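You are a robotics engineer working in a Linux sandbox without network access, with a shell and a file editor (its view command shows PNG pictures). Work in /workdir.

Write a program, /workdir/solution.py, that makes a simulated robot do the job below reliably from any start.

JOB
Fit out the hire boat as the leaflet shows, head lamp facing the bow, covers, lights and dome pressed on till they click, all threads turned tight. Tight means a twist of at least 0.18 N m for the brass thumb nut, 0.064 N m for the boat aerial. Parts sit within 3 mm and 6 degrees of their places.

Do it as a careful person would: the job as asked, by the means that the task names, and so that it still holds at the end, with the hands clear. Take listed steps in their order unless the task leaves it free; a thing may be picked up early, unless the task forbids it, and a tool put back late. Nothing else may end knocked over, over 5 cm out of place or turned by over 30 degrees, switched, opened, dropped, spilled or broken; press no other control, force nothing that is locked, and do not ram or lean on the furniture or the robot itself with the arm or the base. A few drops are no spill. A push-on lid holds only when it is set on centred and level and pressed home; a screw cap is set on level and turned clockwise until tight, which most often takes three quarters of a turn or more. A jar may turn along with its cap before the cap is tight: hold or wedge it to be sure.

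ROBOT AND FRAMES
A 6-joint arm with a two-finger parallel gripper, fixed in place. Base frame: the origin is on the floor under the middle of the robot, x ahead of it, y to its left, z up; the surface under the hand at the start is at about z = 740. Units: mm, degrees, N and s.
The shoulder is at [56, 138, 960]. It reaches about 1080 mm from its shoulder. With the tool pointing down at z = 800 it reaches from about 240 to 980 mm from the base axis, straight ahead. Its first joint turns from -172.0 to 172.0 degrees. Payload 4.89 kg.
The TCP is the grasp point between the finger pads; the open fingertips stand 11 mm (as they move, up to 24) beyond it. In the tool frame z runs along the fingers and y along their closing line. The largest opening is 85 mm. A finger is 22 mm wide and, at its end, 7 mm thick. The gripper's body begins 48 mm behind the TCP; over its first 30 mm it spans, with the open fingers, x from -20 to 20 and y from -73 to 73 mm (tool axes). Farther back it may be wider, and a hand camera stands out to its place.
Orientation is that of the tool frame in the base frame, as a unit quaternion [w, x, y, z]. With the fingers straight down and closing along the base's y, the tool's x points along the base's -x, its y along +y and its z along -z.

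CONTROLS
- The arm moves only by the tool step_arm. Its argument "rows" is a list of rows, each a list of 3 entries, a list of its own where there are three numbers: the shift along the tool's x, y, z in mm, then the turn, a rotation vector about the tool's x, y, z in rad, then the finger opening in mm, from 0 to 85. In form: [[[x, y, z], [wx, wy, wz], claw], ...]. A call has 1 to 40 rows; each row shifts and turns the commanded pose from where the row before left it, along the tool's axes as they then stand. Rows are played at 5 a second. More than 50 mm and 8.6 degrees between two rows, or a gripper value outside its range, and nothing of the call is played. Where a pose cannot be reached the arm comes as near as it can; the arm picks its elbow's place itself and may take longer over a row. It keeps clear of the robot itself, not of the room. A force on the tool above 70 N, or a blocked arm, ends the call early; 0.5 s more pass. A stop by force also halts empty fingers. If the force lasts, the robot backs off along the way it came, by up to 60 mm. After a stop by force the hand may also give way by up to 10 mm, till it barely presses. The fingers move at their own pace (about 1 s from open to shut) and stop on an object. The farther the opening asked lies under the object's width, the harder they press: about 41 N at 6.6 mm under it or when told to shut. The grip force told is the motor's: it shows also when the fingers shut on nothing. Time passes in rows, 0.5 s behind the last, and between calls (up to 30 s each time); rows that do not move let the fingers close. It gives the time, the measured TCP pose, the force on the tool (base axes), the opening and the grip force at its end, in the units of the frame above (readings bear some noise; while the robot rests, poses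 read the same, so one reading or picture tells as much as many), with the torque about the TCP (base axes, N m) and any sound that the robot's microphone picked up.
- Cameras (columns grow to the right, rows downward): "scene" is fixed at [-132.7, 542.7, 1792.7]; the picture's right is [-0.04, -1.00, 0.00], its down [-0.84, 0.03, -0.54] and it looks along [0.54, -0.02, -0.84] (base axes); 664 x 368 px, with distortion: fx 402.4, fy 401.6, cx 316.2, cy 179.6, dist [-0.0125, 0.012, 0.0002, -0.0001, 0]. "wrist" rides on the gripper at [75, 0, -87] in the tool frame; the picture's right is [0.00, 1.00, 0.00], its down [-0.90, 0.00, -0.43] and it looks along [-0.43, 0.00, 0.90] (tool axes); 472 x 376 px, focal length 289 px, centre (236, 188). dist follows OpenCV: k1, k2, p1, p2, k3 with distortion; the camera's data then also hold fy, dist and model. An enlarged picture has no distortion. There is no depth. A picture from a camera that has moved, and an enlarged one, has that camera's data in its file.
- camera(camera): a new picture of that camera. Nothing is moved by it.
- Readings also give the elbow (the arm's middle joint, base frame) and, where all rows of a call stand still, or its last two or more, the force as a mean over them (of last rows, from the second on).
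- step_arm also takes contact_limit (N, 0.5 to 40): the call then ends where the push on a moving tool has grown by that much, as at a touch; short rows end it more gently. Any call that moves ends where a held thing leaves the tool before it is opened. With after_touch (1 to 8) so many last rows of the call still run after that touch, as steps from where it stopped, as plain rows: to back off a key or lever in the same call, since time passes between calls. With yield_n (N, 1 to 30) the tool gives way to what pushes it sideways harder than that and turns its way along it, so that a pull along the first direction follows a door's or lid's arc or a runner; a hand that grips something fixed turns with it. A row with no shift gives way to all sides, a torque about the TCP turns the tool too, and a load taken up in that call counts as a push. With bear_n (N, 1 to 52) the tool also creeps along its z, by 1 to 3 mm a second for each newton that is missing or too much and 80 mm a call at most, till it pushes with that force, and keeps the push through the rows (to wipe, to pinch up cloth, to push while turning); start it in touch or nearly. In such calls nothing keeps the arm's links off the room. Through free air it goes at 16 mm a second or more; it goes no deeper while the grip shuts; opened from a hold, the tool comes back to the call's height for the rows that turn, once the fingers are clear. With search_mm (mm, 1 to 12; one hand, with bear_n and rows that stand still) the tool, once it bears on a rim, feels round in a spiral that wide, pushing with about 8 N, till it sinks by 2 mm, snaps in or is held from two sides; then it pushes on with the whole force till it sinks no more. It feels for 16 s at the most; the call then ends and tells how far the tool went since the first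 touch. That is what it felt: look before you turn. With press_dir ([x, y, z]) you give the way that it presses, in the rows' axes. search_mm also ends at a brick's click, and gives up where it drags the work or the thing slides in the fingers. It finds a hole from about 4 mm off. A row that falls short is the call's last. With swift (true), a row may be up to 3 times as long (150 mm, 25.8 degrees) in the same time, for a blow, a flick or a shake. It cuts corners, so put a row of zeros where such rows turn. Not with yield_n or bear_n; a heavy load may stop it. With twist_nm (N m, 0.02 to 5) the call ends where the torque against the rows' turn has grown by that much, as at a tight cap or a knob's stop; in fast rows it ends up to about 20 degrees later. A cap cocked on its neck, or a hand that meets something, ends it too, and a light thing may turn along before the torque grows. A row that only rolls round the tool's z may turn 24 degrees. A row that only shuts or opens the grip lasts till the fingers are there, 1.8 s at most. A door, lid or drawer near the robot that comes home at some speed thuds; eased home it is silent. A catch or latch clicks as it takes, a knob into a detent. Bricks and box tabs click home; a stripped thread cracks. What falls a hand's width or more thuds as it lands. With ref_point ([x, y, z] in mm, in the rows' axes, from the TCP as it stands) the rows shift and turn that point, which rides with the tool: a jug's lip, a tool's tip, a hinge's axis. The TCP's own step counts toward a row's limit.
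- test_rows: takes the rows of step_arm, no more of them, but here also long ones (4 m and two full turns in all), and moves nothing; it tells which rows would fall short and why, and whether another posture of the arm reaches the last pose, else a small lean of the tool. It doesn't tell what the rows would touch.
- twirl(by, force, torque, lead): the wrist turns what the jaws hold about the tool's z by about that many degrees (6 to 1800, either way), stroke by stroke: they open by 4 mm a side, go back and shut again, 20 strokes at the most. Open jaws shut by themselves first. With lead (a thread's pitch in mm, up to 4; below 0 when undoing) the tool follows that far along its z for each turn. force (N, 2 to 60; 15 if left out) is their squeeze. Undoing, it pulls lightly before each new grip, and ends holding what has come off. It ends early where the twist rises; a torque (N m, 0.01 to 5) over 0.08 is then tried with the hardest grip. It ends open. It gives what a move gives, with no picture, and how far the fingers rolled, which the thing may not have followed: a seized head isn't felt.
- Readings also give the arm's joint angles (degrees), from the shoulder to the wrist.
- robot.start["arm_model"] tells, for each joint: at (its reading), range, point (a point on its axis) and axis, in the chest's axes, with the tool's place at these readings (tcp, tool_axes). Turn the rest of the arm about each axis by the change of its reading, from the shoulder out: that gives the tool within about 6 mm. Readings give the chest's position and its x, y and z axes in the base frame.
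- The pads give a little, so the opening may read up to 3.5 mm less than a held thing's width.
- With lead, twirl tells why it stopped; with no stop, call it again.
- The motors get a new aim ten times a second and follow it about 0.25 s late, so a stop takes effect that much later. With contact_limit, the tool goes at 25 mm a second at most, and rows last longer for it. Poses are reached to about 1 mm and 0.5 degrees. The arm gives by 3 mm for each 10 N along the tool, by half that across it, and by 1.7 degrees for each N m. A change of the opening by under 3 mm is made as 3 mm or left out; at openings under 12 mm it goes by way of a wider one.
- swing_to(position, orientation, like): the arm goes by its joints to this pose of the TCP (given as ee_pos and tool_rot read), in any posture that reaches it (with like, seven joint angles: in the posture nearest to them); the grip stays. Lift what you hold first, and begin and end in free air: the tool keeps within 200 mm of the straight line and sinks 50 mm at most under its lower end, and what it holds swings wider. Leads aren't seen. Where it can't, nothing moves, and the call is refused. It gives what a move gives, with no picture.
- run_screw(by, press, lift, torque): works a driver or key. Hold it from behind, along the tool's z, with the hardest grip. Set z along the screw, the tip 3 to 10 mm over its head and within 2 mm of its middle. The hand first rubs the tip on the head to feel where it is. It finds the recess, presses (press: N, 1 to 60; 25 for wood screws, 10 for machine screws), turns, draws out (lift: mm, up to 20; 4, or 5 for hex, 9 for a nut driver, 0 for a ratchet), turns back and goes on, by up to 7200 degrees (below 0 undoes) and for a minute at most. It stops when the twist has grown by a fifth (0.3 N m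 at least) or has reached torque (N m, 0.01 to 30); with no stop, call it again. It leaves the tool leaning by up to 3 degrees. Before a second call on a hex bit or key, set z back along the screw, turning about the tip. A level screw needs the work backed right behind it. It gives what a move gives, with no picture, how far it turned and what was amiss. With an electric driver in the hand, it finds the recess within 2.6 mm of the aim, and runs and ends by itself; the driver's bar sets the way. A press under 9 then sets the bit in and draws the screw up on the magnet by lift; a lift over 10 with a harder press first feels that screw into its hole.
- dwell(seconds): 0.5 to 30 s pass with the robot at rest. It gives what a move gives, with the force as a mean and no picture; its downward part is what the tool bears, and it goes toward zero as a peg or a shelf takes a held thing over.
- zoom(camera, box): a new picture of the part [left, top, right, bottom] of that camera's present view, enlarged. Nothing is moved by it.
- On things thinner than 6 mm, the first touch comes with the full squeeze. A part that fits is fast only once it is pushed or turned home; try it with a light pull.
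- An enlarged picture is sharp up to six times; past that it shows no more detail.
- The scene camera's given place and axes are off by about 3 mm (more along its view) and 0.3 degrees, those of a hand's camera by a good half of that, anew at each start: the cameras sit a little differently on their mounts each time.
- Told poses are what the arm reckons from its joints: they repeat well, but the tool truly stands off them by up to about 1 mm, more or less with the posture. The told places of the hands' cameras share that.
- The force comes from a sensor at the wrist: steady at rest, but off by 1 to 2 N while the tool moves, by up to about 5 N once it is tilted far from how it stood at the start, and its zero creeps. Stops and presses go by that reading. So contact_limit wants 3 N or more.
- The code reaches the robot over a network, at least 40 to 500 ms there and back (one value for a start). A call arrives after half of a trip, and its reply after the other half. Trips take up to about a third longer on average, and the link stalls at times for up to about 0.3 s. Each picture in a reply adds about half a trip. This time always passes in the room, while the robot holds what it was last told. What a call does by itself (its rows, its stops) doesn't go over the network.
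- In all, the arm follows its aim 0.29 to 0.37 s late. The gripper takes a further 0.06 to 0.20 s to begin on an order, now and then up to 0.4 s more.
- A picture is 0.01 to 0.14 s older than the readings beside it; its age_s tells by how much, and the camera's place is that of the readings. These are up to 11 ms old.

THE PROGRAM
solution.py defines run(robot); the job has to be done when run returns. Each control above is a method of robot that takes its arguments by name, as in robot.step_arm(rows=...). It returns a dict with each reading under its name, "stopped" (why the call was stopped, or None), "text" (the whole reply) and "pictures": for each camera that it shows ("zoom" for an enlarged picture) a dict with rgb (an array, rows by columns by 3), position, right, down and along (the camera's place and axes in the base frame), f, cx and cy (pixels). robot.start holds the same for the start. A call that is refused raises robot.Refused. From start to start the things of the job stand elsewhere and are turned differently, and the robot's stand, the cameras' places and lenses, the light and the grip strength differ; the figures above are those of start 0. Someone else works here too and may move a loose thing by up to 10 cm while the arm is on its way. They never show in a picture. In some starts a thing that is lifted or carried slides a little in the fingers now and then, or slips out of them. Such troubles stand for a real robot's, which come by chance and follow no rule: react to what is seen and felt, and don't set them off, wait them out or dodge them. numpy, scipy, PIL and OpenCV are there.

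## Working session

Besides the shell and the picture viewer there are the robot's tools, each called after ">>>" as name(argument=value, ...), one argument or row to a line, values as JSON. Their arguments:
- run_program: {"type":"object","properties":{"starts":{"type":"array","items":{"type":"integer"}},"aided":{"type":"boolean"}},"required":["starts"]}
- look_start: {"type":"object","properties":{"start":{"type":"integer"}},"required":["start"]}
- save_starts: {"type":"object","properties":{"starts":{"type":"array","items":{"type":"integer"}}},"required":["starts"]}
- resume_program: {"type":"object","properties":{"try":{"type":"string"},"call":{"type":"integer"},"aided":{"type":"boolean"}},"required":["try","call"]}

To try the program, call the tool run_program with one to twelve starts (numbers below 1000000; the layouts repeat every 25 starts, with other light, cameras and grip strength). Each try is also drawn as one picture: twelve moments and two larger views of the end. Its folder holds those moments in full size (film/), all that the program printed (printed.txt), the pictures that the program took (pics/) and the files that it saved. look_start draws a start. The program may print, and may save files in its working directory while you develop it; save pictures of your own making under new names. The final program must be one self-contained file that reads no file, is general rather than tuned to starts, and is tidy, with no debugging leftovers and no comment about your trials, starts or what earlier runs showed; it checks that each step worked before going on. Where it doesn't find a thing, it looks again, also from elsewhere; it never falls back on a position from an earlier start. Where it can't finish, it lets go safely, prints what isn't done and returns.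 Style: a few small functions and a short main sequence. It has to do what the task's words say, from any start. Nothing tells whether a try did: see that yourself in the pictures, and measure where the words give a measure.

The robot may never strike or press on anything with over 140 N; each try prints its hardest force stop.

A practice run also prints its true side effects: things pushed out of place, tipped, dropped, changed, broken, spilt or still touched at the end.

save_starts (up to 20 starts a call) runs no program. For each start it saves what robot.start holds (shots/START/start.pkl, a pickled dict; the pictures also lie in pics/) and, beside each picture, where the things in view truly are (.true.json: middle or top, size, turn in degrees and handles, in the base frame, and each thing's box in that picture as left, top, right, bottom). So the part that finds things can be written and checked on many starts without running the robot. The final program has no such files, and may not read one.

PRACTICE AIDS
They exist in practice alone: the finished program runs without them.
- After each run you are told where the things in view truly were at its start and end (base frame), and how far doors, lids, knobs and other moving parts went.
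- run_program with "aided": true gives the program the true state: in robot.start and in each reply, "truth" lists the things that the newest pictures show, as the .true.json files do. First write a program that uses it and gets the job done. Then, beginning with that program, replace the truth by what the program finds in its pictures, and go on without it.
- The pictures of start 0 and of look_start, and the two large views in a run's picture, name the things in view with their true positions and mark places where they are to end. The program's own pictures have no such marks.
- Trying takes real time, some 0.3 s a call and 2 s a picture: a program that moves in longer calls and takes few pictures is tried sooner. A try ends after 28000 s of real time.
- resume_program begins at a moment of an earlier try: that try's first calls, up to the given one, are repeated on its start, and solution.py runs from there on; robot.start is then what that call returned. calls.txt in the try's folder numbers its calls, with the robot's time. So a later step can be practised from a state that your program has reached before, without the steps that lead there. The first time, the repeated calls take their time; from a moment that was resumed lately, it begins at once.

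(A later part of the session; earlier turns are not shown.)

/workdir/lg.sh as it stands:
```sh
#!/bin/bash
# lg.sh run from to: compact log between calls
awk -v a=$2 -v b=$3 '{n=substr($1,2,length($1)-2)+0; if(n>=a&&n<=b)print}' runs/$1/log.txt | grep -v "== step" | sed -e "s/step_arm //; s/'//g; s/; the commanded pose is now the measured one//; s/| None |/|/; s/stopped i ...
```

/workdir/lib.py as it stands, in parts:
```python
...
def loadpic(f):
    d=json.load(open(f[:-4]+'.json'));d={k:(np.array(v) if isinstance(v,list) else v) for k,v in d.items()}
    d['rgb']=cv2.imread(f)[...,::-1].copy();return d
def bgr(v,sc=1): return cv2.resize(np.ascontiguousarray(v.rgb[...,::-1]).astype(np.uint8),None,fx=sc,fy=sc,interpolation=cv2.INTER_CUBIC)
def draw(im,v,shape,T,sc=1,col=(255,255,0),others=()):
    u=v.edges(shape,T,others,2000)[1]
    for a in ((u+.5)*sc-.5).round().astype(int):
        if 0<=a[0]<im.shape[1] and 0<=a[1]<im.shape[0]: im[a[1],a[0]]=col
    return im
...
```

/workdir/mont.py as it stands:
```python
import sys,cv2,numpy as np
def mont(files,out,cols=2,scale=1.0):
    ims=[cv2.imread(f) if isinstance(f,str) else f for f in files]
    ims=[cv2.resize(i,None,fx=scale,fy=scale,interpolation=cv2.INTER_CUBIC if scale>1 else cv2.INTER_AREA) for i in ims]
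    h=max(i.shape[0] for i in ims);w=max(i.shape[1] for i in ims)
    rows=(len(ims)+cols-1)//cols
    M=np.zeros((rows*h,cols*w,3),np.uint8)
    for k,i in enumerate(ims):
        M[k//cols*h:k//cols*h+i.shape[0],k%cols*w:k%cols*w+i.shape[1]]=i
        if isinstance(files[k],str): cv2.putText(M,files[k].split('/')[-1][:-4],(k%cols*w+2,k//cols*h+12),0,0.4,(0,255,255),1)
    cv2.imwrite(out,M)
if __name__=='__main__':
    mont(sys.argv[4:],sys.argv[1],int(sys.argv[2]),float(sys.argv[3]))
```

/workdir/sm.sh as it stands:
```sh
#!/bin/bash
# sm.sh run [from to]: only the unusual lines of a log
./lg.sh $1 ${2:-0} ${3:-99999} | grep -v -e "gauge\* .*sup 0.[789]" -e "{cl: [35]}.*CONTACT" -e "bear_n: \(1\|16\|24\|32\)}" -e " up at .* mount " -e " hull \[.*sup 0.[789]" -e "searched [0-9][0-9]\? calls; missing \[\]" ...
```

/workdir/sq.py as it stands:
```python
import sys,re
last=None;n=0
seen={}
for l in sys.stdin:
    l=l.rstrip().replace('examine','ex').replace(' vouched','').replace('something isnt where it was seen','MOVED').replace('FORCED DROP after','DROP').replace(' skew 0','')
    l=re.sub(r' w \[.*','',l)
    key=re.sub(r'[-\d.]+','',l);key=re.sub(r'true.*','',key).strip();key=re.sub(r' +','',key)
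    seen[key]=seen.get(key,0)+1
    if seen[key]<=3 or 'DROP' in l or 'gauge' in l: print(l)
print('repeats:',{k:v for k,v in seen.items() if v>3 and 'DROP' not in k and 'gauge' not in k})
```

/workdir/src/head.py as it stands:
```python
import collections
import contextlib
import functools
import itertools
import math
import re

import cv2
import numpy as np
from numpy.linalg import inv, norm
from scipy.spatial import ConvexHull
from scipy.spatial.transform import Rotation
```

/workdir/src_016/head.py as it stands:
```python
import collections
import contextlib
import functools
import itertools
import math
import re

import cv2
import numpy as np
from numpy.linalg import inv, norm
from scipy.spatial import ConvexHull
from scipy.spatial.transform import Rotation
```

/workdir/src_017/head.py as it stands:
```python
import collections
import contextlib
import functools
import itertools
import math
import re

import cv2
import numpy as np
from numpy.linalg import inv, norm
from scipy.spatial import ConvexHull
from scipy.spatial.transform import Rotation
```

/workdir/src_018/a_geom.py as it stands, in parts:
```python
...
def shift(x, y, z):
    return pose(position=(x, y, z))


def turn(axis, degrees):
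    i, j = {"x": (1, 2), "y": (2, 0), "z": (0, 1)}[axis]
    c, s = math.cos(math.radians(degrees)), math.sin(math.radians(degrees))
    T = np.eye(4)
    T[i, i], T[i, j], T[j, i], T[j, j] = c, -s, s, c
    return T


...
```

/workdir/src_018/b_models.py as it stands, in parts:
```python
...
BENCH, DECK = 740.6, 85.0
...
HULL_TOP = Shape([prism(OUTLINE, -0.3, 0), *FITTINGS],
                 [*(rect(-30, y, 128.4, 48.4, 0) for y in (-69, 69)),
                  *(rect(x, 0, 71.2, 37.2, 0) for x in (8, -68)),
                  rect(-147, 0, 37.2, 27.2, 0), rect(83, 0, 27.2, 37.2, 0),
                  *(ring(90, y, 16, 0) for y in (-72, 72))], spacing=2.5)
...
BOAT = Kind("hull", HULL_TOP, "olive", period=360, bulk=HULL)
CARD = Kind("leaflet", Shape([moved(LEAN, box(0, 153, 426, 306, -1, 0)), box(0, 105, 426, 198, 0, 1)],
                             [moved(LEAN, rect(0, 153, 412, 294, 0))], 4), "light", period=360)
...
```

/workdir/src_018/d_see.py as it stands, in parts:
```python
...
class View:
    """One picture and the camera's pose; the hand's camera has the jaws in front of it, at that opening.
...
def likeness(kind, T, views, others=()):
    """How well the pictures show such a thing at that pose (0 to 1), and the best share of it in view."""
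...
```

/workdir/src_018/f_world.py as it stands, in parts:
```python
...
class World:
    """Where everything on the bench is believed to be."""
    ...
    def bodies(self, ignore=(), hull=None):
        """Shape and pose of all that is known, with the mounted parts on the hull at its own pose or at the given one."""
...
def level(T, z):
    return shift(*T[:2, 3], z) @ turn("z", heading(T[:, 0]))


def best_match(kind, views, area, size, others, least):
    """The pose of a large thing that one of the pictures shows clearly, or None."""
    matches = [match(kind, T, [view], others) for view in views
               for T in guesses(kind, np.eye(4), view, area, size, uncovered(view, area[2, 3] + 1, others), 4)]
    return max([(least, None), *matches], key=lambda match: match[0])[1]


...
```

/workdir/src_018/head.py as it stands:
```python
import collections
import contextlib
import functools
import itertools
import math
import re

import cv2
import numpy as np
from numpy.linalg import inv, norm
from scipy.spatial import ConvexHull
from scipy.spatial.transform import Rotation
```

>>> run_program(
  starts=[75,76,77,78,79,80,81,82,83,84,85,86],
  aided=true,
)

```text
start 75: the program ran to its end; ended at 2431 s after 1294 calls; force stops 0; side effects: none; picture: runs/018_start75/film.png
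truly, at the start (base frame, mm): hire boat hull middle [562.0, 421.0, 827.0], turned -45.0 degrees; boat power pack middle [947.0, 165.0, 763.0], turned -36.0 degrees; boat power pack middle [760.0, 71.0, 763.0], turned 134.0 degrees; radio receiver middle [764.0, 451.0, 760.0], turned -1.0 degrees; speed controller middle [635.0, 578.0, 760.0], turned 18.0 degrees; drive motor middle [111.0, 576.0, 764.0], turned -166.0 degrees; drive motor middle [176.0, 705.0, 764.0], turned -124.0 degrees; bait hopper middle [224.0, 852.0, 767.0], turned -40.0 degrees; bait hopper middle [512.0, 781.0, 767.0], turned 165.0 degrees; boat cowl middle [338.0, 388.0, 761.0], turned 133.0 degrees; boat handle middle [559.0, 154.0, 761.0], turned 144.0 degrees; motor cover middle [393.0, 710.0, 760.0], turned 7.0 degrees; motor cover middle [254.0, 601.0, 760.0], turned -36.0 degrees; brass thumb nut middle [809.0, 139.0, 748.0], turned 103.0 degrees; brass thumb nut middle [714.0, 156.0, 748.0], turned 20.0 degrees; red side light middle [949.0, 252.0, 751.0], turned -23.0 degrees
truly, at the end (base frame, mm): hire boat hull middle [554.0, 418.0, 827.0], turned -44.0 degrees; bait hopper middle [484.0, 389.0, 827.0], turned -44.0 degrees; bait hopper middle [579.0, 488.0, 827.0], turned -44.0 degrees; boat cowl middle [536.0, 436.0, 846.0], turned -44.0 degrees; boat handle middle [534.0, 439.0, 879.0], turned 136.0 degrees; motor cover middle [378.0, 492.0, 845.0], turned -98.0 degrees; motor cover middle [472.0, 590.0, 845.0], turned 40.0 degrees; brass thumb nut middle [471.0, 497.0, 908.0], turned 174.0 degrees; brass thumb nut middle [594.0, 380.0, 908.0], turned -98.0 degrees; red side light middle [669.0, 407.0, 839.0], turned 11.0 degrees; green side light middle [569.0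, 303.0, 839.0], turned 170.0 degrees; head lamp middle [682.0, 294.0, 840.0], turned -44.0 degrees; boat aerial middle [404.0, 561.0, 903.0], turned -11.0 degrees; positioning dome middle [442.0, 526.0, 869.0], turned 120.0 degrees
speed controller: the fingers did not close on it
thumb nut: it isn't on its seat
thumb nut: it can't be found
thumb nut: it can't be found
thumb nut: it can't be found
thumb nut: it can't be found
thumb nut: it can't be found

start 76: the program ran to its end; ended at 1913 s after 950 calls; force stops 0; side effects: none; picture: runs/018_start76/film.png
truly, at the start (base frame, mm): hire boat hull middle [591.0, 383.0, 827.0], turned -43.0 degrees; boat power pack middle [773.0, 84.0, 763.0], turned 77.0 degrees; boat power pack middle [869.0, -65.0, 763.0], turned 166.0 degrees; radio receiver middle [1059.0, 233.0, 760.0], turned 101.0 degrees; speed controller middle [841.0, 168.0, 760.0], turned 150.0 degrees; drive motor middle [546.0, 638.0, 764.0], turned 161.0 degrees; drive motor middle [164.0, 690.0, 764.0], turned 28.0 degrees; bait hopper middle [374.0, 595.0, 767.0], turned -135.0 degrees; bait hopper middle [416.0, 812.0, 767.0], turned 148.0 degrees; boat cowl middle [373.0, 367.0, 761.0], turned -43.0 degrees; boat handle middle [551.0, 156.0, 761.0], turned -17.0 degrees; motor cover middle [111.0, 612.0, 760.0], turned -10.0 degrees; motor cover middle [216.0, 595.0, 760.0], turned 125.0 degrees; brass thumb nut middle [925.0, 240.0, 748.0], turned 123.0 degrees; brass thumb nut middle [877.0, 127.0, 748.0], turned 134.0 degrees; red side light middle [768.0, 463.0, 751.0], turned -57.0 degrees
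truly, at the end (base frame, mm): hire boat hull middle [586.0, 383.0, 827.0], turned -43.0 degrees; bait hopper middle [518.0, 354.0, 827.0], turned -43.0 degrees; bait hopper middle [611.0, 453.0, 827.0], turned -43.0 degrees; boat cowl middle [569.0, 401.0, 846.0], turned -43.0 degrees; boat handle middle [566.0, 403.0, 879.0], turned -43.0 degrees; motor cover middle [410.0, 456.0, 845.0], turned -142.0 degrees; motor cover middle [504.0, 555.0, 845.0], turned -162.0 degrees; brass thumb nut middle [626.0, 345.0, 908.0], turned 4.0 degrees; brass thumb nut middle [503.0, 462.0, 908.0], turned 90.0 degrees; red side light middle [701.0, 373.0, 840.0], turned 63.0 degrees; green side light middle [602.0, 269.0, 840.0], turned 162.0 degrees; head lamp middle [715.0, 260.0, 840.0], turned -43.0 degrees; boat aerial middle [435.0, 526.0, 903.0], turned -64.0 degrees; positioning dome middle [474.0, 490.0, 869.0], turned 44.0 degrees
head lamp: the fingers did not close on it

start 77: the program ran to its end; ended at 2257 s after 955 calls; force stops 0; side effects: none; picture: runs/018_start77/film.png
truly, at the start (base frame, mm): hire boat hull middle [544.0, 479.0, 827.0], turned -46.0 degrees; boat power pack middle [795.0, 326.0, 763.0], turned 179.0 degrees; boat power pack middle [928.0, 82.0, 763.0], turned -79.0 degrees; radio receiver middle [679.0, 166.0, 760.0], turned 40.0 degrees; speed controller middle [848.0, 197.0, 760.0], turned 146.0 degrees; drive motor middle [662.0, 577.0, 764.0], turned -25.0 degrees; drive motor middle [136.0, 689.0, 764.0], turned 143.0 degrees; bait hopper middle [473.0, 806.0, 767.0], turned 52.0 degrees; bait hopper middle [344.0, 719.0, 767.0], turned 55.0 degrees; boat cowl middle [338.0, 409.0, 761.0],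 turned -59.0 degrees; boat handle middle [560.0, 181.0, 761.0], turned -55.0 degrees; motor cover middle [107.0, 757.0, 760.0], turned -28.0 degrees; motor cover middle [219.0, 805.0, 760.0], turned -71.0 degrees; brass thumb nut middle [870.0, 253.0, 748.0], turned -127.0 degrees; brass thumb nut middle [667.0, 43.0, 748.0], turned -52.0 degrees; red side light middle [758.0, 61.0, 751.0], turned -12.0 degrees
truly, at the end (base frame, mm): hire boat hull middle [530.0, 472.0, 827.0], turned -47.0 degrees; bait hopper middle [561.0, 540.0, 827.0], turned 133.0 degrees; bait hopper middle [460.0, 448.0, 827.0], turned 132.0 degrees; boat cowl middle [514.0, 492.0, 846.0], turned -47.0 degrees; boat handle middle [511.0, 494.0, 879.0], turned 132.0 degrees; motor cover middle [360.0, 558.0, 845.0], turned -166.0 degrees; motor cover middle [460.0, 650.0, 845.0], turned 16.0 degrees; brass thumb nut middle [567.0, 432.0, 908.0], turned 108.0 degrees; brass thumb nut middle [453.0, 557.0, 908.0], turned -101.0 degrees; red side light middle [644.0, 455.0, 840.0], turned 3.0 degrees; green side light middle [538.0, 357.0, 840.0], turned 162.0 degrees; head lamp middle [651.0, 341.0, 840.0], turned -47.0 degrees; boat aerial middle [390.0, 626.0, 903.0], turned -142.0 degrees; positioning dome middle [426.0, 588.0, 869.0], turned 25.0 degrees
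power pack: something isn't where it was seen
hopper: it doesn't go in
head lamp: the fingers did not close on it

start 78: the program ran to its end; ended at 2199 s after 933 calls; force stops 0; side effects: none; picture: runs/018_start78/film.png
truly, at the start (base frame, mm): hire boat hull middle [632.0, 431.0, 827.0], turned -46.0 degrees; boat power pack middle [845.0, 205.0, 763.0], turned 61.0 degrees; boat power pack middle [1119.0, 145.0, 763.0], turned -92.0 degrees; radio receiver middle [936.0, 240.0, 760.0], turned 152.0 degrees; speed controller middle [720.0, 99.0, 760.0], turned 52.0 degrees; drive motor middle [438.0, 416.0, 764.0], turned -106.0 degrees; drive motor middle [291.0, 706.0, 764.0], turned -99.0 degrees; bait hopper middle [413.0, 653.0, 767.0], turned -23.0 degrees; bait hopper middle [575.0, 844.0, 767.0], turned -3.0 degrees; boat cowl middle [399.0, 357.0, 761.0], turned -46.0 degrees; boat handle middle [611.0, 199.0, 761.0], turned 161.0 degrees; motor cover middle [500.0, 702.0, 760.0], turned 82.0 degrees; motor cover middle [310.0, 602.0, 760.0], turned 12.0 degrees; brass thumb nut middle [830.0, 36.0, 748.0], turned -108.0 degrees; brass thumb nut middle [889.0, 276.0, 748.0], turned -62.0 degrees; red side light middle [519.0, 336.0, 751.0], turned -12.0 degrees
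truly, at the end (base frame, mm): hire boat hull middle [624.0, 424.0, 827.0], turned -46.0 degrees; bait hopper middle [653.0, 493.0, 827.0], turned 134.0 degrees; bait hopper middle [554.0, 399.0, 827.0], turned 134.0 degrees; boat cowl middle [607.0, 442.0, 846.0], turned -46.0 degrees; boat handle middle [604.0, 445.0, 879.0], turned -46.0 degrees; motor cover middle [452.0, 506.0, 845.0], turned -11.0 degrees; motor cover middle [551.0, 600.0, 845.0], turned 115.0 degrees; brass thumb nut middle [662.0, 384.0, 908.0], turned 158.0 degrees; brass thumb nut middle [545.0, 507.0, 908.0], turned -6.0 degrees; red side light middle [738.0, 408.0, 839.0], turned -9.0 degrees; green side light middle [634.0, 309.0, 840.0], turned 76.0 degrees; head lamp middle [747.0, 295.0, 840.0], turned -46.0 degrees; boat aerial middle [481.0, 574.0, 903.0], turned -130.0 degrees; positioning dome middle [518.0, 536.0, 869.0], turned 23.0 degrees
green light: it isn't on its seat

start 79: the program ran to its end; ended at 2332 s after 1219 calls; force stops 0; side effects: none; picture: runs/018_start79/film.png
truly, at the start (base frame, mm): hire boat hull middle [627.0, 268.0, 827.0], turned -47.0 degrees; boat power pack middle [975.0, -108.0, 763.0], turned 140.0 degrees; boat power pack middle [880.0, 106.0, 763.0], turned 52.0 degrees; radio receiver middle [809.0, -128.0, 760.0], turned -88.0 degrees; speed controller middle [533.0, 118.0, 760.0], turned -52.0 degrees; drive motor middle [378.0, 453.0, 764.0], turned 7.0 degrees; drive motor middle [142.0, 540.0, 764.0], turned 2.0 degrees; bait hopper middle [474.0, 554.0, 767.0], turned 26.0 degrees; bait hopper middle [351.0, 661.0, 767.0], turned 141.0 degrees; boat cowl middle [399.0, 248.0, 761.0], turned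 141.0 degrees; boat handle middle [645.0, 14.0, 761.0], turned -43.0 degrees; motor cover middle [190.0, 467.0, 760.0], turned 0.0 degrees; motor cover middle [308.0, 484.0, 760.0], turned 176.0 degrees; brass thumb nut middle [822.0, -17.0, 748.0], turned 97.0 degrees; brass thumb nut middle [939.0, 15.0, 748.0], turned 42.0 degrees; red side light middle [809.0, 46.0, 751.0], turned 44.0 degrees
truly, at the end (base frame, mm): hire boat hull middle [627.0, 266.0, 827.0], turned -47.0 degrees; bait hopper middle [657.0, 336.0, 827.0], turned 133.0 degrees; bait hopper middle [556.0, 241.0, 827.0], turned 134.0 degrees; boat cowl middle [610.0, 284.0, 846.0], turned -47.0 degrees; boat handle middle [607.0, 289.0, 879.0], turned -47.0 degrees; motor cover middle [456.0, 350.0, 845.0], turned -16.0 degrees; motor cover middle [556.0, 443.0, 845.0], turned -156.0 degrees; brass thumb nut middle [665.0, 226.0, 908.0], turned -22.0 degrees; brass thumb nut middle [549.0, 350.0, 908.0], turned 68.0 degrees; red side light middle [736.0, 98.0, 754.0], turned -74.0 degrees; green side light middle [636.0, 151.0, 839.0], turned -167.0 degrees; head lamp middle [749.0, 136.0, 840.0], turned -47.0 degrees; boat aerial middle [486.0, 418.0, 903.0], turned -27.0 degrees; positioning dome middle [878.0, -95.0, 751.0], turned -176.0 degrees
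power pack: it lies otherwise than planned for
red light: the fingers did not close on it
red light: it can't be found
red light: it can't be found
red light: it can't be found
red light: it can't be found
red light: it can't be found
red light: it can't be found
Stopped: it can't be found. Not done: red light, dome.

start 80: the program ran to its end; ended at 2536 s after 1188 calls; force stops 0; side effects: none; picture: runs/018_start80/film.png
truly, at the start (base frame, mm): hire boat hull middle [669.0, 324.0, 827.0], turned -45.0 degrees; boat power pack middle [1057.0, -17.0, 763.0], turned -162.0 degrees; boat power pack middle [868.0, -21.0, 763.0], turned -176.0 degrees; radio receiver middle [836.0, 129.0, 760.0], turned -139.0 degrees; speed controller middle [830.0, -128.0, 760.0], turned -162.0 degrees; drive motor middle [439.0, 728.0, 764.0], turned 180.0 degrees; drive motor middle [506.0, 541.0, 764.0], turned 153.0 degrees; bait hopper middle [224.0, 534.0, 767.0], turned 26.0 degrees; bait hopper middle [600.0, 674.0, 767.0], turned 33.0 degrees; boat cowl middle [477.0, 299.0, 761.0], turned -46.0 degrees; boat handle middle [638.0, 85.0, 761.0], turned -31.0 degrees; motor cover middle [419.0, 492.0, 760.0], turned -128.0 degrees; motor cover middle [338.0, 578.0, 760.0], turned -52.0 degrees; brass thumb nut middle [929.0, 291.0, 748.0], turned 107.0 degrees; brass thumb nut middle [907.0, 53.0, 748.0], turned -23.0 degrees; red side light middle [924.0, -183.0, 751.0], turned -76.0 degrees
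truly, at the end (base frame, mm): hire boat hull middle [664.0, 317.0, 827.0], turned -46.0 degrees; bait hopper middle [692.0, 387.0, 827.0], turned -46.0 degrees; bait hopper middle [594.0, 290.0, 827.0], turned -45.0 degrees; boat cowl middle [646.0, 336.0, 846.0], turned -45.0 degrees; boat handle middle [643.0, 339.0, 879.0], turned -46.0 degrees; motor cover middle [491.0, 397.0, 845.0], turned -112.0 degrees; motor cover middle [588.0, 492.0, 845.0], turned -7.0 degrees; brass thumb nut middle [583.0, 400.0, 908.0], turned -15.0 degrees; brass thumb nut middle [702.0, 278.0, 908.0], turned -137.0 degrees; red side light middle [778.0, 304.0, 839.0], turned -6.0 degrees; green side light middle [675.0, 203.0, 839.0], turned -180.0 degrees; head lamp middle [788.0, 190.0, 840.0], turned -45.0 degrees; boat aerial middle [518.0, 466.0, 903.0], turned -40.0 degrees; positioning dome middle [555.0, 428.0, 869.0], turned 100.0 degrees
hopper: it slipped out of the fingers
hopper: it slipped out of the fingers
hopper: it slipped out of the fingers
head lamp: something isn't where it was seen
red light: something isn't where it was seen

start 81: the program ran to its end; ended at 1814 s after 861 calls; force stops 0; side effects: none; picture: runs/018_start81/film.png
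truly, at the start (base frame, mm): hire boat hull middle [371.0, -443.0, 827.0], turned -137.0 degrees; boat power pack middle [275.0, -762.0, 763.0], turned -48.0 degrees; boat power pack middle [57.0, -909.0, 763.0], turned -21.0 degrees; radio receiver middle [121.0, -623.0, 760.0], turned 76.0 degrees; speed controller middle [363.0, -727.0, 760.0], turned 26.0 degrees; drive motor middle [540.0, -554.0, 764.0], turned -117.0 degrees; drive motor middle [705.0, -30.0, 764.0], turned 45.0 degrees; bait hopper middle [696.0, -157.0, 767.0], turned -126.0 degrees; bait hopper middle [847.0, -353.0, 767.0], turned 95.0 degrees; boat cowl middle [334.0, -235.0, 761.0], turned -131.0 degrees; boat handle middle [138.0, -415.0, 761.0], turned -122.0 degrees; motor cover middle [679.0, -475.0, 760.0], turned -97.0 degrees; motor cover middle [557.0, -49.0, 760.0], turned -118.0 degrees; brass thumb nut middle [66.0, -669.0, 748.0], turned -60.0 degrees; brass thumb nut middle [38.0, -616.0, 748.0], turned 110.0 degrees; red side light middle [169.0, -768.0, 751.0], turned -54.0 degrees
truly, at the end (base frame, mm): hire boat hull middle [367.0, -436.0, 827.0], turned -138.0 degrees; bait hopper middle [343.0, -366.0, 827.0], turned 43.0 degrees; bait hopper middle [436.0, -468.0, 827.0], turned -137.0 degrees; boat cowl middle [387.0, -420.0, 846.0], turned -137.0 degrees; boat handle middle [389.0, -417.0, 879.0], turned 43.0 degrees; motor cover middle [453.0, -266.0, 845.0], turned 159.0 degrees; motor cover middle [545.0, -366.0, 845.0], turned -61.0 degrees; brass thumb nut middle [452.0, -359.0, 908.0], turned -94.0 degrees; brass thumb nut middle [327.0, -474.0, 908.0], turned 7.0 degrees; red side light middle [350.0, -550.0, 840.0], turned 136.0 degrees; green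 side light middle [252.0, -444.0, 840.0], turned 47.0 degrees; head lamp middle [236.0, -557.0, 840.0], turned -138.0 degrees; boat aerial middle [521.0, -296.0, 903.0], turned -152.0 degrees; positioning dome middle [483.0, -332.0, 869.0], turned -3.0 degrees
head lamp: it lies otherwise than planned for

start 82: the program ran to its end; ended at 2128 s after 901 calls; force stops 0; side effects: none; picture: runs/018_start82/film.png
truly, at the start (base frame, mm): hire boat hull middle [540.0, 488.0, 827.0], turned 134.0 degrees; boat power pack middle [888.0, 137.0, 763.0], turned -141.0 degrees; boat power pack middle [652.0, 74.0, 763.0], turned -156.0 degrees; radio receiver middle [701.0, 223.0, 760.0], turned -176.0 degrees; speed controller middle [837.0, 349.0, 760.0], turned -37.0 degrees; drive motor middle [535.0, 865.0, 764.0], turned 116.0 degrees; drive motor middle [221.0, 875.0, 764.0], turned -161.0 degrees; bait hopper middle [320.0, 686.0, 767.0], turned 53.0 degrees; bait hopper middle [278.0, 778.0, 767.0], turned 50.0 degrees; boat cowl middle [291.0, 426.0, 761.0], turned -53.0 degrees; boat handle middle [548.0, 234.0, 761.0], turned -40.0 degrees; motor cover middle [146.0, 796.0, 760.0], turned -175.0 degrees; motor cover middle [128.0, 606.0, 760.0], turned -111.0 degrees; brass thumb nut middle [782.0, 300.0, 748.0], turned 42.0 degrees; brass thumb nut middle [439.0, 264.0, 748.0], turned -141.0 degrees; red side light middle [779.0, -43.0, 751.0], turned -42.0 degrees
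truly, at the end (base frame, mm): hire boat hull middle [539.0, 492.0, 827.0], turned 132.0 degrees; bait hopper middle [509.0, 424.0, 827.0], turned 132.0 degrees; bait hopper middle [611.0, 516.0, 827.0], turned -48.0 degrees; boat cowl middle [556.0, 474.0, 846.0], turned 133.0 degrees; boat handle middle [558.0, 470.0, 879.0], turned 132.0 degrees; motor cover middle [609.0, 314.0, 845.0], turned -117.0 degrees; motor cover middle [710.0, 406.0, 845.0], turned 85.0 degrees; brass thumb nut middle [502.0, 532.0, 908.0], turned 150.0 degrees; brass thumb nut middle [617.0, 406.0, 908.0], turned 155.0 degrees; red side light middle [426.0, 510.0, 840.0], turned 157.0 degrees; green side light middle [532.0, 607.0, 840.0], turned 41.0 degrees; head lamp middle [420.0, 623.0, 840.0], turned 132.0 degrees; boat aerial middle [679.0, 338.0, 903.0], turned -6.0 degrees; positioning dome middle [644.0, 378.0, 869.0], turned 93.0 degrees; leaflet middle [896.0, 519.0, 873.0], turned -42.0 degrees
power pack: the fingers did not close on it
drive motor: something isn't where it was seen
red light: something isn't where it was seen

start 83: the program ran to its end; ended at 1809 s after 724 calls; force stops 0; side effects: none; picture: runs/018_start83/film.png
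truly, at the start (base frame, mm): hire boat hull middle [693.0, 424.0, 827.0], turned -43.0 degrees; boat power pack middle [804.0, -23.0, 763.0], turned 65.0 degrees; boat power pack middle [955.0, 267.0, 763.0], turned 126.0 degrees; radio receiver middle [1046.0, 162.0, 760.0], turned -108.0 degrees; speed controller middle [863.0, 165.0, 760.0], turned -177.0 degrees; drive motor middle [295.0, 635.0, 764.0], turned -119.0 degrees; drive motor middle [261.0, 780.0, 764.0], turned 168.0 degrees; bait hopper middle [549.0, 744.0, 767.0], turned -19.0 degrees; bait hopper middle [406.0, 709.0, 767.0], turned 155.0 degrees; boat cowl middle [549.0, 339.0, 761.0], turned -45.0 degrees; boat handle middle [644.0, 133.0, 761.0], turned -40.0 degrees; motor cover middle [247.0, 577.0, 760.0], turned 31.0 degrees; motor cover middle [457.0, 583.0, 760.0], turned -143.0 degrees; brass thumb nut middle [893.0, 16.0, 748.0], turned 160.0 degrees; brass thumb nut middle [915.0, 107.0, 748.0], turned 40.0 degrees; red side light middle [758.0, 148.0, 751.0], turned -159.0 degrees
truly, at the end (base frame, mm): hire boat hull middle [691.0, 425.0, 827.0], turned -42.0 degrees; bait hopper middle [716.0, 497.0, 827.0], turned -42.0 degrees; boat cowl middle [671.0, 443.0, 846.0], turned -42.0 degrees; boat handle middle [668.0, 445.0, 879.0], turned -42.0 degrees; motor cover middle [513.0, 494.0, 845.0], turned -117.0 degrees; motor cover middle [604.0, 595.0, 845.0], turned -80.0 degrees; brass thumb nut middle [605.0, 502.0, 908.0], turned 115.0 degrees; red side light middle [758.0, 148.0, 751.0], turned -159.0 degrees; green side light middle [849.0, 11.0, 755.0], turned -55.0 degrees; head lamp middle [822.0, 305.0, 840.0], turned -42.0 degrees; boat aerial middle [537.0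, 565.0, 903.0], turned -16.0 degrees; positioning dome middle [1011.0, 212.0, 751.0], turned -28.0 degrees
motor cover: the fingers did not close on it
green light: it slipped out of the fingers
green light: it can't be set down as it is held
green light: it can't be set down as it is held
green light: it can't be set down as it is held
green light: it can't be set down as it is held
green light: it can't be set down as it is held
green light: it can't be set down as it is held
Stopped: it can't be set down as it is held. Not done: green light, red light, dome.

start 84: the program ran to its end; ended at 1768 s after 875 calls; force stops 0; side effects: none; picture: runs/018_start84/film.png
truly, at the start (base frame, mm): hire boat hull middle [586.0, 451.0, 827.0], turned -46.0 degrees; boat power pack middle [789.0, 255.0, 763.0], turned 56.0 degrees; boat power pack middle [1028.0, 275.0, 763.0], turned -59.0 degrees; radio receiver middle [691.0, 76.0, 760.0], turned -92.0 degrees; speed controller middle [850.0, 340.0, 760.0], turned 176.0 degrees; drive motor middle [623.0, 708.0, 764.0], turned 90.0 degrees; drive motor middle [374.0, 813.0, 764.0], turned 145.0 degrees; bait hopper middle [415.0, 717.0, 767.0], turned 69.0 degrees; bait hopper middle [273.0, 845.0, 767.0], turned -92.0 degrees; boat cowl middle [380.0, 424.0, 761.0], turned 137.0 degrees; boat handle middle [594.0, 207.0, 761.0], turned -43.0 degrees; motor cover middle [143.0, 696.0, 760.0], turned -16.0 degrees; motor cover middle [277.0, 625.0, 760.0], turned 35.0 degrees; brass thumb nut middle [805.0, 104.0, 748.0], turned 124.0 degrees; brass thumb nut middle [946.0, 48.0, 748.0], turned -146.0 degrees; red side light middle [688.0, 185.0, 751.0], turned -119.0 degrees
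truly, at the end (base frame, mm): hire boat hull middle [581.0, 451.0, 827.0], turned -46.0 degrees; bait hopper middle [610.0, 522.0, 827.0], turned 134.0 degrees; bait hopper middle [512.0, 425.0, 827.0], turned -46.0 degrees; boat cowl middle [564.0, 469.0, 846.0], turned -45.0 degrees; boat handle middle [561.0, 473.0, 879.0], turned 134.0 degrees; motor cover middle [408.0, 531.0, 845.0], turned -137.0 degrees; motor cover middle [505.0, 626.0, 845.0], turned 109.0 degrees; brass thumb nut middle [501.0, 534.0, 908.0], turned -161.0 degrees; brass thumb nut middle [620.0, 412.0, 908.0], turned 108.0 degrees; red side light middle [696.0, 437.0, 840.0], turned 0.0 degrees; green side light middle [593.0, 337.0, 840.0], turned 179.0 degrees; head lamp middle [706.0, 324.0, 840.0], turned -46.0 degrees; boat aerial middle [436.0, 600.0, 903.0], turned 156.0 degrees; positioning dome middle [473.0, 562.0, 869.0], turned 106.0 degrees
radio receiver: the fingers did not close on it
head lamp: something isn't where it was seen

start 85: the program ran to its end; ended at 9 s after 5 calls; force stops 0; side effects: none; picture: runs/018_start85/film.png
truly, at the start (base frame, mm): hire boat hull middle [658.0, 410.0, 827.0], turned -41.0 degrees; boat power pack middle [880.0, -58.0, 763.0], turned -35.0 degrees; boat power pack middle [965.0, -33.0, 763.0], turned -147.0 degrees; radio receiver middle [945.0, 132.0, 760.0], turned 178.0 degrees; speed controller middle [828.0, 26.0, 760.0], turned 151.0 degrees; drive motor middle [460.0, 798.0, 764.0], turned 8.0 degrees; drive motor middle [608.0, 742.0, 764.0], turned 77.0 degrees; bait hopper middle [506.0, 686.0, 767.0], turned 25.0 degrees; bait hopper middle [346.0, 778.0, 767.0], turned -47.0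 degrees; boat cowl middle [315.0, 434.0, 761.0], turned 137.0 degrees; boat handle middle [560.0, 273.0, 761.0], turned 126.0 degrees; motor cover middle [297.0, 620.0, 760.0], turned -15.0 degrees; motor cover middle [191.0, 696.0, 760.0], turned -29.0 degrees; brass thumb nut middle [938.0, 51.0, 748.0], turned -104.0 degrees; brass thumb nut middle [747.0, 119.0, 748.0], turned 167.0 degrees; red side light middle [902.0, 260.0, 751.0], turned -41.0 degrees
truly, at the end (base frame, mm): hire boat hull middle [658.0, 410.0, 827.0], turned -41.0 degrees; boat power pack middle [880.0, -58.0, 763.0], turned -35.0 degrees; boat power pack middle [965.0, -33.0, 763.0], turned -147.0 degrees; radio receiver middle [945.0, 132.0, 760.0], turned 178.0 degrees; speed controller middle [828.0, 26.0, 760.0], turned 151.0 degrees; drive motor middle [460.0, 798.0, 764.0], turned 8.0 degrees; drive motor middle [608.0, 742.0, 764.0], turned 77.0 degrees; bait hopper middle [506.0, 686.0, 767.0], turned 25.0 degrees; bait hopper middle [346.0, 778.0, 767.0], turned -47.0 degrees; boat cowl middle [315.0, 434.0, 761.0], turned 137.0 degrees; boat handle middle [560.0, 273.0, 761.0], turned 126.0 degrees; motor cover middle [297.0, 620.0, 760.0], turned -15.0 degrees; motor cover middle [191.0, 696.0, 760.0], turned -29.0 degrees; brass thumb nut middle [938.0, 51.0, 748.0], turned -104.0 degrees; brass thumb nut middle [747.0, 119.0, 748.0], turned 167.0 degrees; red side light middle [902.0, 260.0, 751.0], turned -41.0 degrees
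Stopped: no free way. Not done: power pack, power pack, speed controller, radio receiver, drive motor, drive motor, motor cover, motor cover, cowl, handle, thumb nut, thumb nut, aerial, hopper, hopper, head lamp, green light, red light, dome.

start 86: the program ran to its end; ended at 1822 s after 843 calls; force stops 0; side effects: none; picture: runs/018_start86/film.png
truly, at the start (base frame, mm): hire boat hull middle [564.0, 430.0, 827.0], turned -45.0 degrees; boat power pack middle [1093.0, 263.0, 763.0], turned -27.0 degrees; boat power pack middle [813.0, 100.0, 763.0], turned -163.0 degrees; radio receiver middle [710.0, 167.0, 760.0], turned 41.0 degrees; speed controller middle [658.0, 20.0, 760.0], turned -74.0 degrees; drive motor middle [339.0, 855.0, 764.0], turned -124.0 degrees; drive motor middle [225.0, 809.0, 764.0], turned -172.0 degrees; bait hopper middle [408.0, 736.0, 767.0], turned 142.0 degrees; bait hopper middle [314.0, 669.0, 767.0], turned -50.0 degrees; boat cowl middle [379.0, 388.0, 761.0], turned -44.0 degrees; boat handle middle [609.0, 170.0, 761.0], turned -41.0 degrees; motor cover middle [156.0, 687.0, 760.0], turned -124.0 degrees; motor cover middle [109.0, 630.0, 760.0], turned -60.0 degrees; brass thumb nut middle [884.0, 186.0, 748.0], turned -68.0 degrees; brass thumb nut middle [795.0, -93.0, 748.0], turned -91.0 degrees; red side light middle [734.0, 31.0, 751.0], turned -44.0 degrees
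truly, at the end (base frame, mm): hire boat hull middle [563.0, 430.0, 827.0], turned -45.0 degrees; bait hopper middle [590.0, 500.0, 827.0], turned 136.0 degrees; bait hopper middle [493.0, 402.0, 827.0], turned -44.0 degrees; boat cowl middle [544.0, 448.0, 846.0], turned -44.0 degrees; boat handle middle [542.0, 450.0, 879.0], turned -45.0 degrees; motor cover middle [484.0, 603.0, 845.0], turned -33.0 degrees; motor cover middle [388.0, 506.0, 845.0], turned 149.0 degrees; brass thumb nut middle [481.0, 510.0, 908.0], turned 0.0 degrees; brass thumb nut middle [602.0, 391.0, 908.0], turned -174.0 degrees; red side light middle [678.0, 418.0, 840.0], turned 15.0 degrees; green side light middle [576.0, 315.0, 840.0], turned 20.0 degrees; head lamp middle [690.0, 305.0, 840.0], turned -44.0 degrees; boat aerial middle [415.0, 576.0, 903.0], turned -48.0 degrees; positioning dome middle [451.0, 539.0, 869.0], turned -35.0 degrees
```

```bash
cd /workdir; for s in 75 79 83 85; do echo "=== $s"; ./sm.sh 018_start$s | python3 sq.py; done
```

```text
=== 75
[31] survey missing []
[90] {bear_n: 10, search_mm: 3.5} dz=0.2 w 36.1 | went: [0.2, -0.5, -0.4]
[110] !! pick the fingers did not close on it
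[128] ex speed controller up off 1 n4 like 0.76 true d1 tilt0
[250] {bear_n: 10, search_mm: 3.5} dz=0.9 w 27.7 | row 5: SANK | went: [2.5, 0.3, -22.4]
[321] {bear_n: 10} dz=4.6 w 45.6 |
[324] {bear_n: 10, search_mm: 3.5} dz=0.9 w 45.2 | went: [1.2, 1.0, -3.4]
[380] gauge [ 1. -0.1 -1.5 0. -0. 0. ] sup 0.84 w 23.9
[384] gauge [ 0.4 -0.3 -1.9 -0. 0. -0. ] sup 0.91 w 23.9
[392] gauge [-0.3 0.5 1.9 0. -0. 0. ] sup 0.85 w 23.9
[396] {bear_n: 10} dz=3.0 w 23.9 |
[399] {bear_n: 10, search_mm: 3.5} dz=1.9 w 23.9 | went: [-2.9, 0.9, -1.2]
[409] overview [-2.8 -3.1 -0.6] sup 0.85 3
[433] twirl {by: 1080, torque: 0.27} dz=5.3 w 44.1 | fingers rolled: 1060.0 / strokes: 7
[434] twirl {by: 1080, torque: 0.27} dz=4.3 w 44.1 | fingers rolled: 900.0 / strokes: 6
[435] twirl {by: 1080, torque: 0.27} dz=3.9 w 44.1 | TWIST | fingers rolled: 201.0 / strokes: 4
[436] twirl {by: 1080, torque: 0.27} dz=3.9 w 44.1 | TWIST | fingers rolled: 0.0 / strokes: 2
[471] twirl {by: 1080, torque: 0.27} dz=5.6 w 44.8 | fingers rolled: 1060.0 / strokes: 7
[473] twirl {by: 1080, torque: 0.27} dz=3.1 w 45.2 | TWIST | fingers rolled: 206.0 / strokes: 4
[488] seated? False 11
[491] overview [-3.7 -4.3 1.4] sup 0.86 3
[542] searched 51 calls; missing [thumb nut]
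[542] !! plan it cant be found
[575] ex thumb nut NOT THERE [269.3 817.5 754.9] n4 like -1.00 true d405 tilt0
[587] searched 42 calls; missing [thumb nut]
[587] !! plan it cant be found
[605] ex thumb nut NOT THERE [449.6 797.8 754.9] n3 like 0.03 true d335 tilt0
[606] {} dz=85.1 w 38.0 | out of reach, approached as far as the arm can: row 19 (row 19: the arm would meet the robots body; shor
[648] ex thumb nut NOT THERE [501.6 534.1 839.9] n4 like 0.02 true d83 tilt0
[654] searched 64 calls; missing [thumb nut]
[654] !! plan it cant be found
[781] {} dz=73.8 w 38.0 | out of reach, approached as far as the arm can: row 6 (row 6: the arm would meet the robots body; short
[782] {} dz=73.4 w 38.0 | out of reach, approached as far as the arm can: row 1 (row 1: the arm would meet the robots body; short
[867] GAVE UP too long
[896] {bear_n: 10, search_mm: 3.5} dz=4.6 w 7.2 | row 5: SANK | went: [-0.1, 0.1, -9.0]
[924] gauge [-0.3 -0.1 -0.9 -0.4 0. -0. ] sup 0.86 w 2.7
[928] gauge [ 0.1 0.1 0.9 -0.7 0.8 -0. ] sup 0.89 w 2.7
[940] {bear_n: 10, search_mm: 3.5} dz=-2.2 w 2.7 | row 5: SANK | went: [-1.0, -0.2, -25.3]
[942] {cl: 5} dz=-2.0 w 2.7 |
[965] gauge [ 0.5 -0.2 0.5 -0.3 1.2 0. ] sup 0.79 w 2.7
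[991] lamp kept 0.82
[996] hull [ 0. 0.1 -0.5 -0. 0. 0.1] sup 0.65
[1000] hull [-0.4 -0.9 -0.3 0. 0.1 0.2] sup 0.66
[1012] green light x at [866. 315. 752.] haul tilt 90 w 23 cost 6.0
[1043] ex green light x off 1 n4 like 0.74
[1046] green light x at [730. 146. 752.] right tilt 60 w 23 cost 9.0
[1077] ex green light up off 1 n4 like 0.71
[1095] hull [ 0.4 0.7 0.2 -0.1 0.1 -0. ] sup 0.69
[1098] gauge [ 0.5 -0. -1. -0. 0. 0. ] sup 0.95 w 22.8
[1115] red light x at [936. 258. 752.] haul tilt 105 w 23 cost 9.0
[1146] ex red light x off 2 n4 like 0.70 true d0 tilt90
[1149] red light x at [724. 136. 752.] right tilt 60 w 23 cost 9.0
[1180] ex red light up off 1 n4 like 0.66 true d1 tilt0
[1198] gauge [ 0.4 -0. -0.9 -0. 0. -0. ] sup 0.98 w 22.4
[1202] gauge [ 0.4 -0. -0.8 -0. 0. -0. ] sup 0.97 w 22.4
[1216] dome up at [1025. 220. 741.] haul tilt 30 w 36 cost 6
[1248] ex dome up off 0 n4 like 0.93
[1286] {bear_n: 30} dz=19.8 w 0.0 |
[1287] {bear_n: 42} dz=18.8 w 0.0 | heard: snap
[1294] end
repeats: {'[]{bear_n:,search_mm:}dz=w|went:[,,]': 4, '[]{bear_n:,search_mm:}dz=w|row:SANK|went:[,,]': 5, '[]twirl{by:,torque:}dz=w|fingersrolled:/strokes:': 5, '[]twirl{by:,torque:}dz=w|TWIST|fingersrolled:/strokes:': 5, '[]searchedcalls;missing[thumbnut]': 6, '[]!!planitcantbefound': 5, '[]exthumbnutNOTTHERE[]nlike': 10}
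=== 79
[31] survey missing []
[68] !! pick it lies otherwise than planned for
[230] {bear_n: 10, search_mm: 3.5} dz=0.2 w 27.6 | row 5: SANK | went: [3.1, 1.5, -22.9]
[297] {bear_n: 10} dz=5.6 w 45.3 |
[300] {bear_n: 10, search_mm: 3.5} dz=1.9 w 45.3 | went: [2.8, 1.2, -4.2]
[331] gauge [ 0.9 -0.1 0.2 0. -0. 0. ] sup 0.83 w 54.0
[339] gauge [-0.9 -0. 0.1 0. -0. 0. ] sup 0.83 w 54.0
[368] gauge [ 1.2 -0.1 -2.3 0. 0. -0. ] sup 0.92 w 24.0
[372] gauge [-0.1 0.2 1. 0. -0. -0. ] sup 0.86 w 24.0
[415] twirl {by: 1080, torque: 0.27} dz=4.8 w 44.4 | fingers rolled: 1070.0 / strokes: 7
[416] twirl {by: 1080, torque: 0.27} dz=2.5 w 44.4 | fingers rolled: 900.0 / strokes: 6
[417] twirl {by: 1080, torque: 0.27} dz=2.6 w 44.4 | TWIST | fingers rolled: 204.0 / strokes: 4
[418] twirl {by: 1080, torque: 0.27} dz=2.7 w 44.4 | TWIST | fingers rolled: 0.0 / strokes: 2
[448] {bear_n: 10, search_mm: 3.5} dz=7.6 w 29.1 | row 5: SANK | went: [0.1, -1.5, -0.3]
[453] twirl {by: 1080, torque: 0.27} dz=4.8 w 44.4 | fingers rolled: 1030.0 / strokes: 7
[455] twirl {by: 1080, torque: 0.27} dz=1.6 w 44.4 | TWIST | fingers rolled: 265.0 / strokes: 4
[478] gauge [-0.4 -0.1 1.5 0. -0. 0. ] sup 0.69 w 8.1
[512] gauge [ 0.5 -0. -0.9 -0.3 -0.5 0. ] sup 0.85 w 2.7
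[520] gauge [ 0.2 0.8 -0.7 -0.3 0. -0. ] sup 0.92 w 2.7
[550] gauge [-0. 0.3 1. -1.3 0. -0. ] sup 0.85 w 2.7
[566] {bear_n: 10, search_mm: 3.5} dz=-1.6 w 2.7 | row 5: SANK | went: [0.1, 0.3, -24.8]
[587] lamp kept 0.1
[595] gauge [-0.5 -0. 0.4 0. 1.6 -0. ] sup 0.94 w 42.0
[613] green light x at [956. 83. 752.] haul tilt 105 w 23 cost 9.0
[644] ex green light x off 5 n4 like 0.77
[647] green light x at [743. -32. 752.] right tilt 60 w 23 cost 9.0
[679] ex green light up off 1 n4 like 0.77
[696] gauge [-0.6 0.1 1.1 0. 0. -0. ] sup 0.95 w 22.5
[704] gauge [ 0.5 0. -1. -0. 0. 0. ] sup 0.94 w 22.5
[718] red light x at [798. 36. 752.] haul tilt 90 w 23 cost 28.5 skew 45
[750] ex red light x off 1 n4 like 0.81 true d0 tilt90
[753] red light x at [727. 21. 752.] right tilt 60 w 23 cost 9.0
[785] ex red light up off 1 n4 like 0.77 true d1 tilt0
[798] !! pick the fingers did not close on it
[840] ex red light NOT THERE [747.6 247.1 837. ] n4 like 0.21 true d171 tilt0
[870] ex red light NOT THERE [731. 247.7 840.1] n4 like 0.16 true d173 tilt0
[876] searched 75 calls; missing [red light]
[876] !! plan it cant be found
[921] ex red light NOT THERE [735.2 250.6 840.1] n4 like 0.16 true d175 tilt0
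[924] searched 45 calls; missing [red light]
[924] !! plan it cant be found
[931] {} w 43.2 | out of reach, approached as far as the arm can: row 6 (row 6: the arm would meet the robots body; short by 6.0 m
[998] searched 71 calls; missing [red light]
[998] !! plan it cant be found
[1127] {} w 43.5 | out of reach, approached as far as the arm can: row 17 (row 17: the arm would meet the robots body; short by 36
[1128] {} w 43.5 | out of reach, approached as far as the arm can: row 1 (row 1: the arm would meet the robots body; short by 26.0
[1129] {} w 43.5 | out of reach, approached as far as the arm can: row 8 (row 8: the arm would meet the robots body; short by 5.0
[1219] end
repeats: {'[]twirl{by:,torque:}dz=w|fingersrolled:/strokes:': 5, '[]twirl{by:,torque:}dz=w|TWIST|fingersrolled:/strokes:': 5, '[]exredlightNOTTHERE[]nlike': 12, '[]searchedcalls;missing[redlight]': 6, '[]!!planitcantbefound': 6}
=== 83
[31] survey missing []
[48] gauge [ 1.1 0. 3.1 0. -0. -0. ] sup 0.94 w 36.0
[134] radio receiver up at [1045. 163. 741.] haul tilt 30 w 36 cost 2.0
[165] ex radio receiver up off 1 n4 like 0.75 true d1 tilt0
[264] {bear_n: 10, search_mm: 3.5} dz=0.1 w 27.5 | row 5: SANK | went: [2.8, 0.9, -23.0]
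[315] !! pick the fingers did not close on it
[333] ex motor cover up off 1 n4 like 0.64 true d2 tilt0
[355] {bear_n: 10} dz=4.5 w 45.9 |
[358] {bear_n: 10, search_mm: 3.5} dz=1.1 w 45.9 | went: [1.8, 0.1, -3.3]
[370] cowl up at [544. 343. 741.] drag
[397] ex cowl up off 1 n4 like 0.69 true d1 tilt0
[444] gauge [ 0.6 0. -1. 0. -0. -0. ] sup 0.77 w 24.1
[483] twirl {by: 1080, torque: 0.27} dz=5.7 w 44.9 | fingers rolled: 1060.0 / strokes: 7
[484] twirl {by: 1080, torque: 0.27} dz=3.5 w 44.9 | fingers rolled: 900.0 / strokes: 6
[485] twirl {by: 1080, torque: 0.27} dz=3.6 w 44.5 | TWIST | fingers rolled: 200.0 / strokes: 4
[486] twirl {by: 1080, torque: 0.27} dz=3.6 w 44.5 | TWIST | fingers rolled: 0.0 / strokes: 2
[516] {bear_n: 10, search_mm: 3.5} dz=6.9 w 29.2 | went: [-2.3, 1.8, -0.9]
[521] twirl {by: 1080, torque: 0.27} dz=4.6 w 43.9 | fingers rolled: 1070.0 / strokes: 7
[523] twirl {by: 1080, torque: 0.27} dz=2.6 w 44.5 | TWIST | fingers rolled: 200.0 / strokes: 4
[532] overview [-3.6 -0.3 0.3] sup 0.88 3
[558] gauge [-0.3 0. 0.9 -0. -0. 0. ] sup 0.67 w 7.5
[562] {bear_n: 10, search_mm: 3.5} dz=1.5 w 7.5 | row 5: SANK | went: [0.5, 1.7, -8.9]
[591] gauge [-0.1 0.2 0.3 -0.5 1. -0. ] sup 0.92 w 2.7
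[647] gauge [-0.3 -0.2 0.9 -0. -0. 0. ] sup 0.93 w 42.2
[647] lamp kept 0.82
[651] gauge [-0.1 0. -0.3 -0. 1.6 0. ] sup 0.94 w 42.2
[652] hull [ 0.1 -0.5 -0.7 -0.1 0. 0.3] sup 0.61
[677] green light x at [1006. 103. 752.] haul tilt 105 w 23 cost 9.0
[689] {} w 0.0 | row 26: the held thing left the tool | heard: thud
[689] !! park SLIP
[708] ex green light up off 5 n4 like 0.35
[712] confirm [ 1.6 3.3 0.8 -0. 0. -0. ] like 0.47
[719] !! park it cant be set down as it is held
[719] !! park it cant be set down as it is held
[719] !! park it cant be set down as it is held
[720] {cl: 7} w 22.8 | row 15: CONTACT |
[724] end
repeats: {'[]twirl{by:,torque:}dz=w|fingersrolled:/strokes:': 5, '[]twirl{by:,torque:}dz=w|TWIST|fingersrolled:/strokes:': 6, '[]!!parkitcantbesetdownasitisheld': 6}
=== 85
[5] end
repeats: {}
```

```bash
cd /workdir && cat runs/018_start85/calls.txt; ls runs/018_start85/ runs/018_start85/pics; cat > y2.py <<'P'
from lib import *
d='runs/018_start85/pics/'
fs=sorted(glob.glob(d+'*.png'));print(fs)
views=[View(loadpic(f),np.eye(4),85 if 'wrist' in f else None) for f in fs[-2:]]
w=World()
w.hull=best_match(BOAT, views[::-1], shift(0, 0, BENCH + DECK), (2200, 2200), (), 0.45)
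w.area = level(w.hull, BENCH) @ turn("z", 180 * (w.hull[:2, 1] @ w.hull[:2, 3] < 0))
w.card = best_match(CARD, views, w.area, (1400, 900), w.bodies(), 0.33)
print(w.hull,w.card,inv(w.area)@w.card)
ims=[]
for v in views:
    im=bgr(v,2);draw(im,v,HULL_TOP,w.hull,2);draw(im,v,CARD.shape,w.card,2,(0,0,255));ims.append(im)
    print(likeness(CARD,w.card,[v],w.bodies([CARD])))
H=max(i.shape[0] for i in ims);cv2.imwrite('tmp/a.png',np.hstack([np.pad(i,((0,H-i.shape[0]),(0,0),(0,0))) for i in ims]))
P
python3 y2.py
```

```text
1 0.1 s camera
2 1.3 s dwell
3 1.5 s camera
4 1.7 s camera
5 8.9 s step_arm
runs/018_start85/:
calls.txt
film
film.png
log.txt
pics
printed.txt
solution.py

runs/018_start85/pics:
000_scene.json
000_scene.png
000_wrist.json
000_wrist.png
001_wrist.json
001_wrist.png
003_wrist.json
003_wrist.png
004_scene.json
004_scene.png
['runs/018_start85/pics/000_scene.png', 'runs/018_start85/pics/000_wrist.png', 'runs/018_start85/pics/001_wrist.png', 'runs/018_start85/pics/003_wrist.png', 'runs/018_start85/pics/004_scene.png']
[[  0.76   0.65   0.   656.08]
 [ -0.65   0.76   0.   412.28]
 [  0.     0.     1.   825.6 ]
 [  0.     0.     0.     1.  ]] [[ -0.71  -0.7    0.   228.33]
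 [  0.7   -0.71   0.   468.13]
 [  0.     0.     1.   740.6 ]
 [  0.     0.     0.     1.  ]] [[  -1.     -0.08    0.   -362.84]
 [   0.08   -1.      0.   -233.32]
 [   0.      0.      1.      0.  ]
 [   0.      0.      0.      1.  ]]
(np.float64(0.46645127702842465), np.float64(0.6383191475411985))
(np.float64(0.027720301466396844), np.float64(1.0))
```

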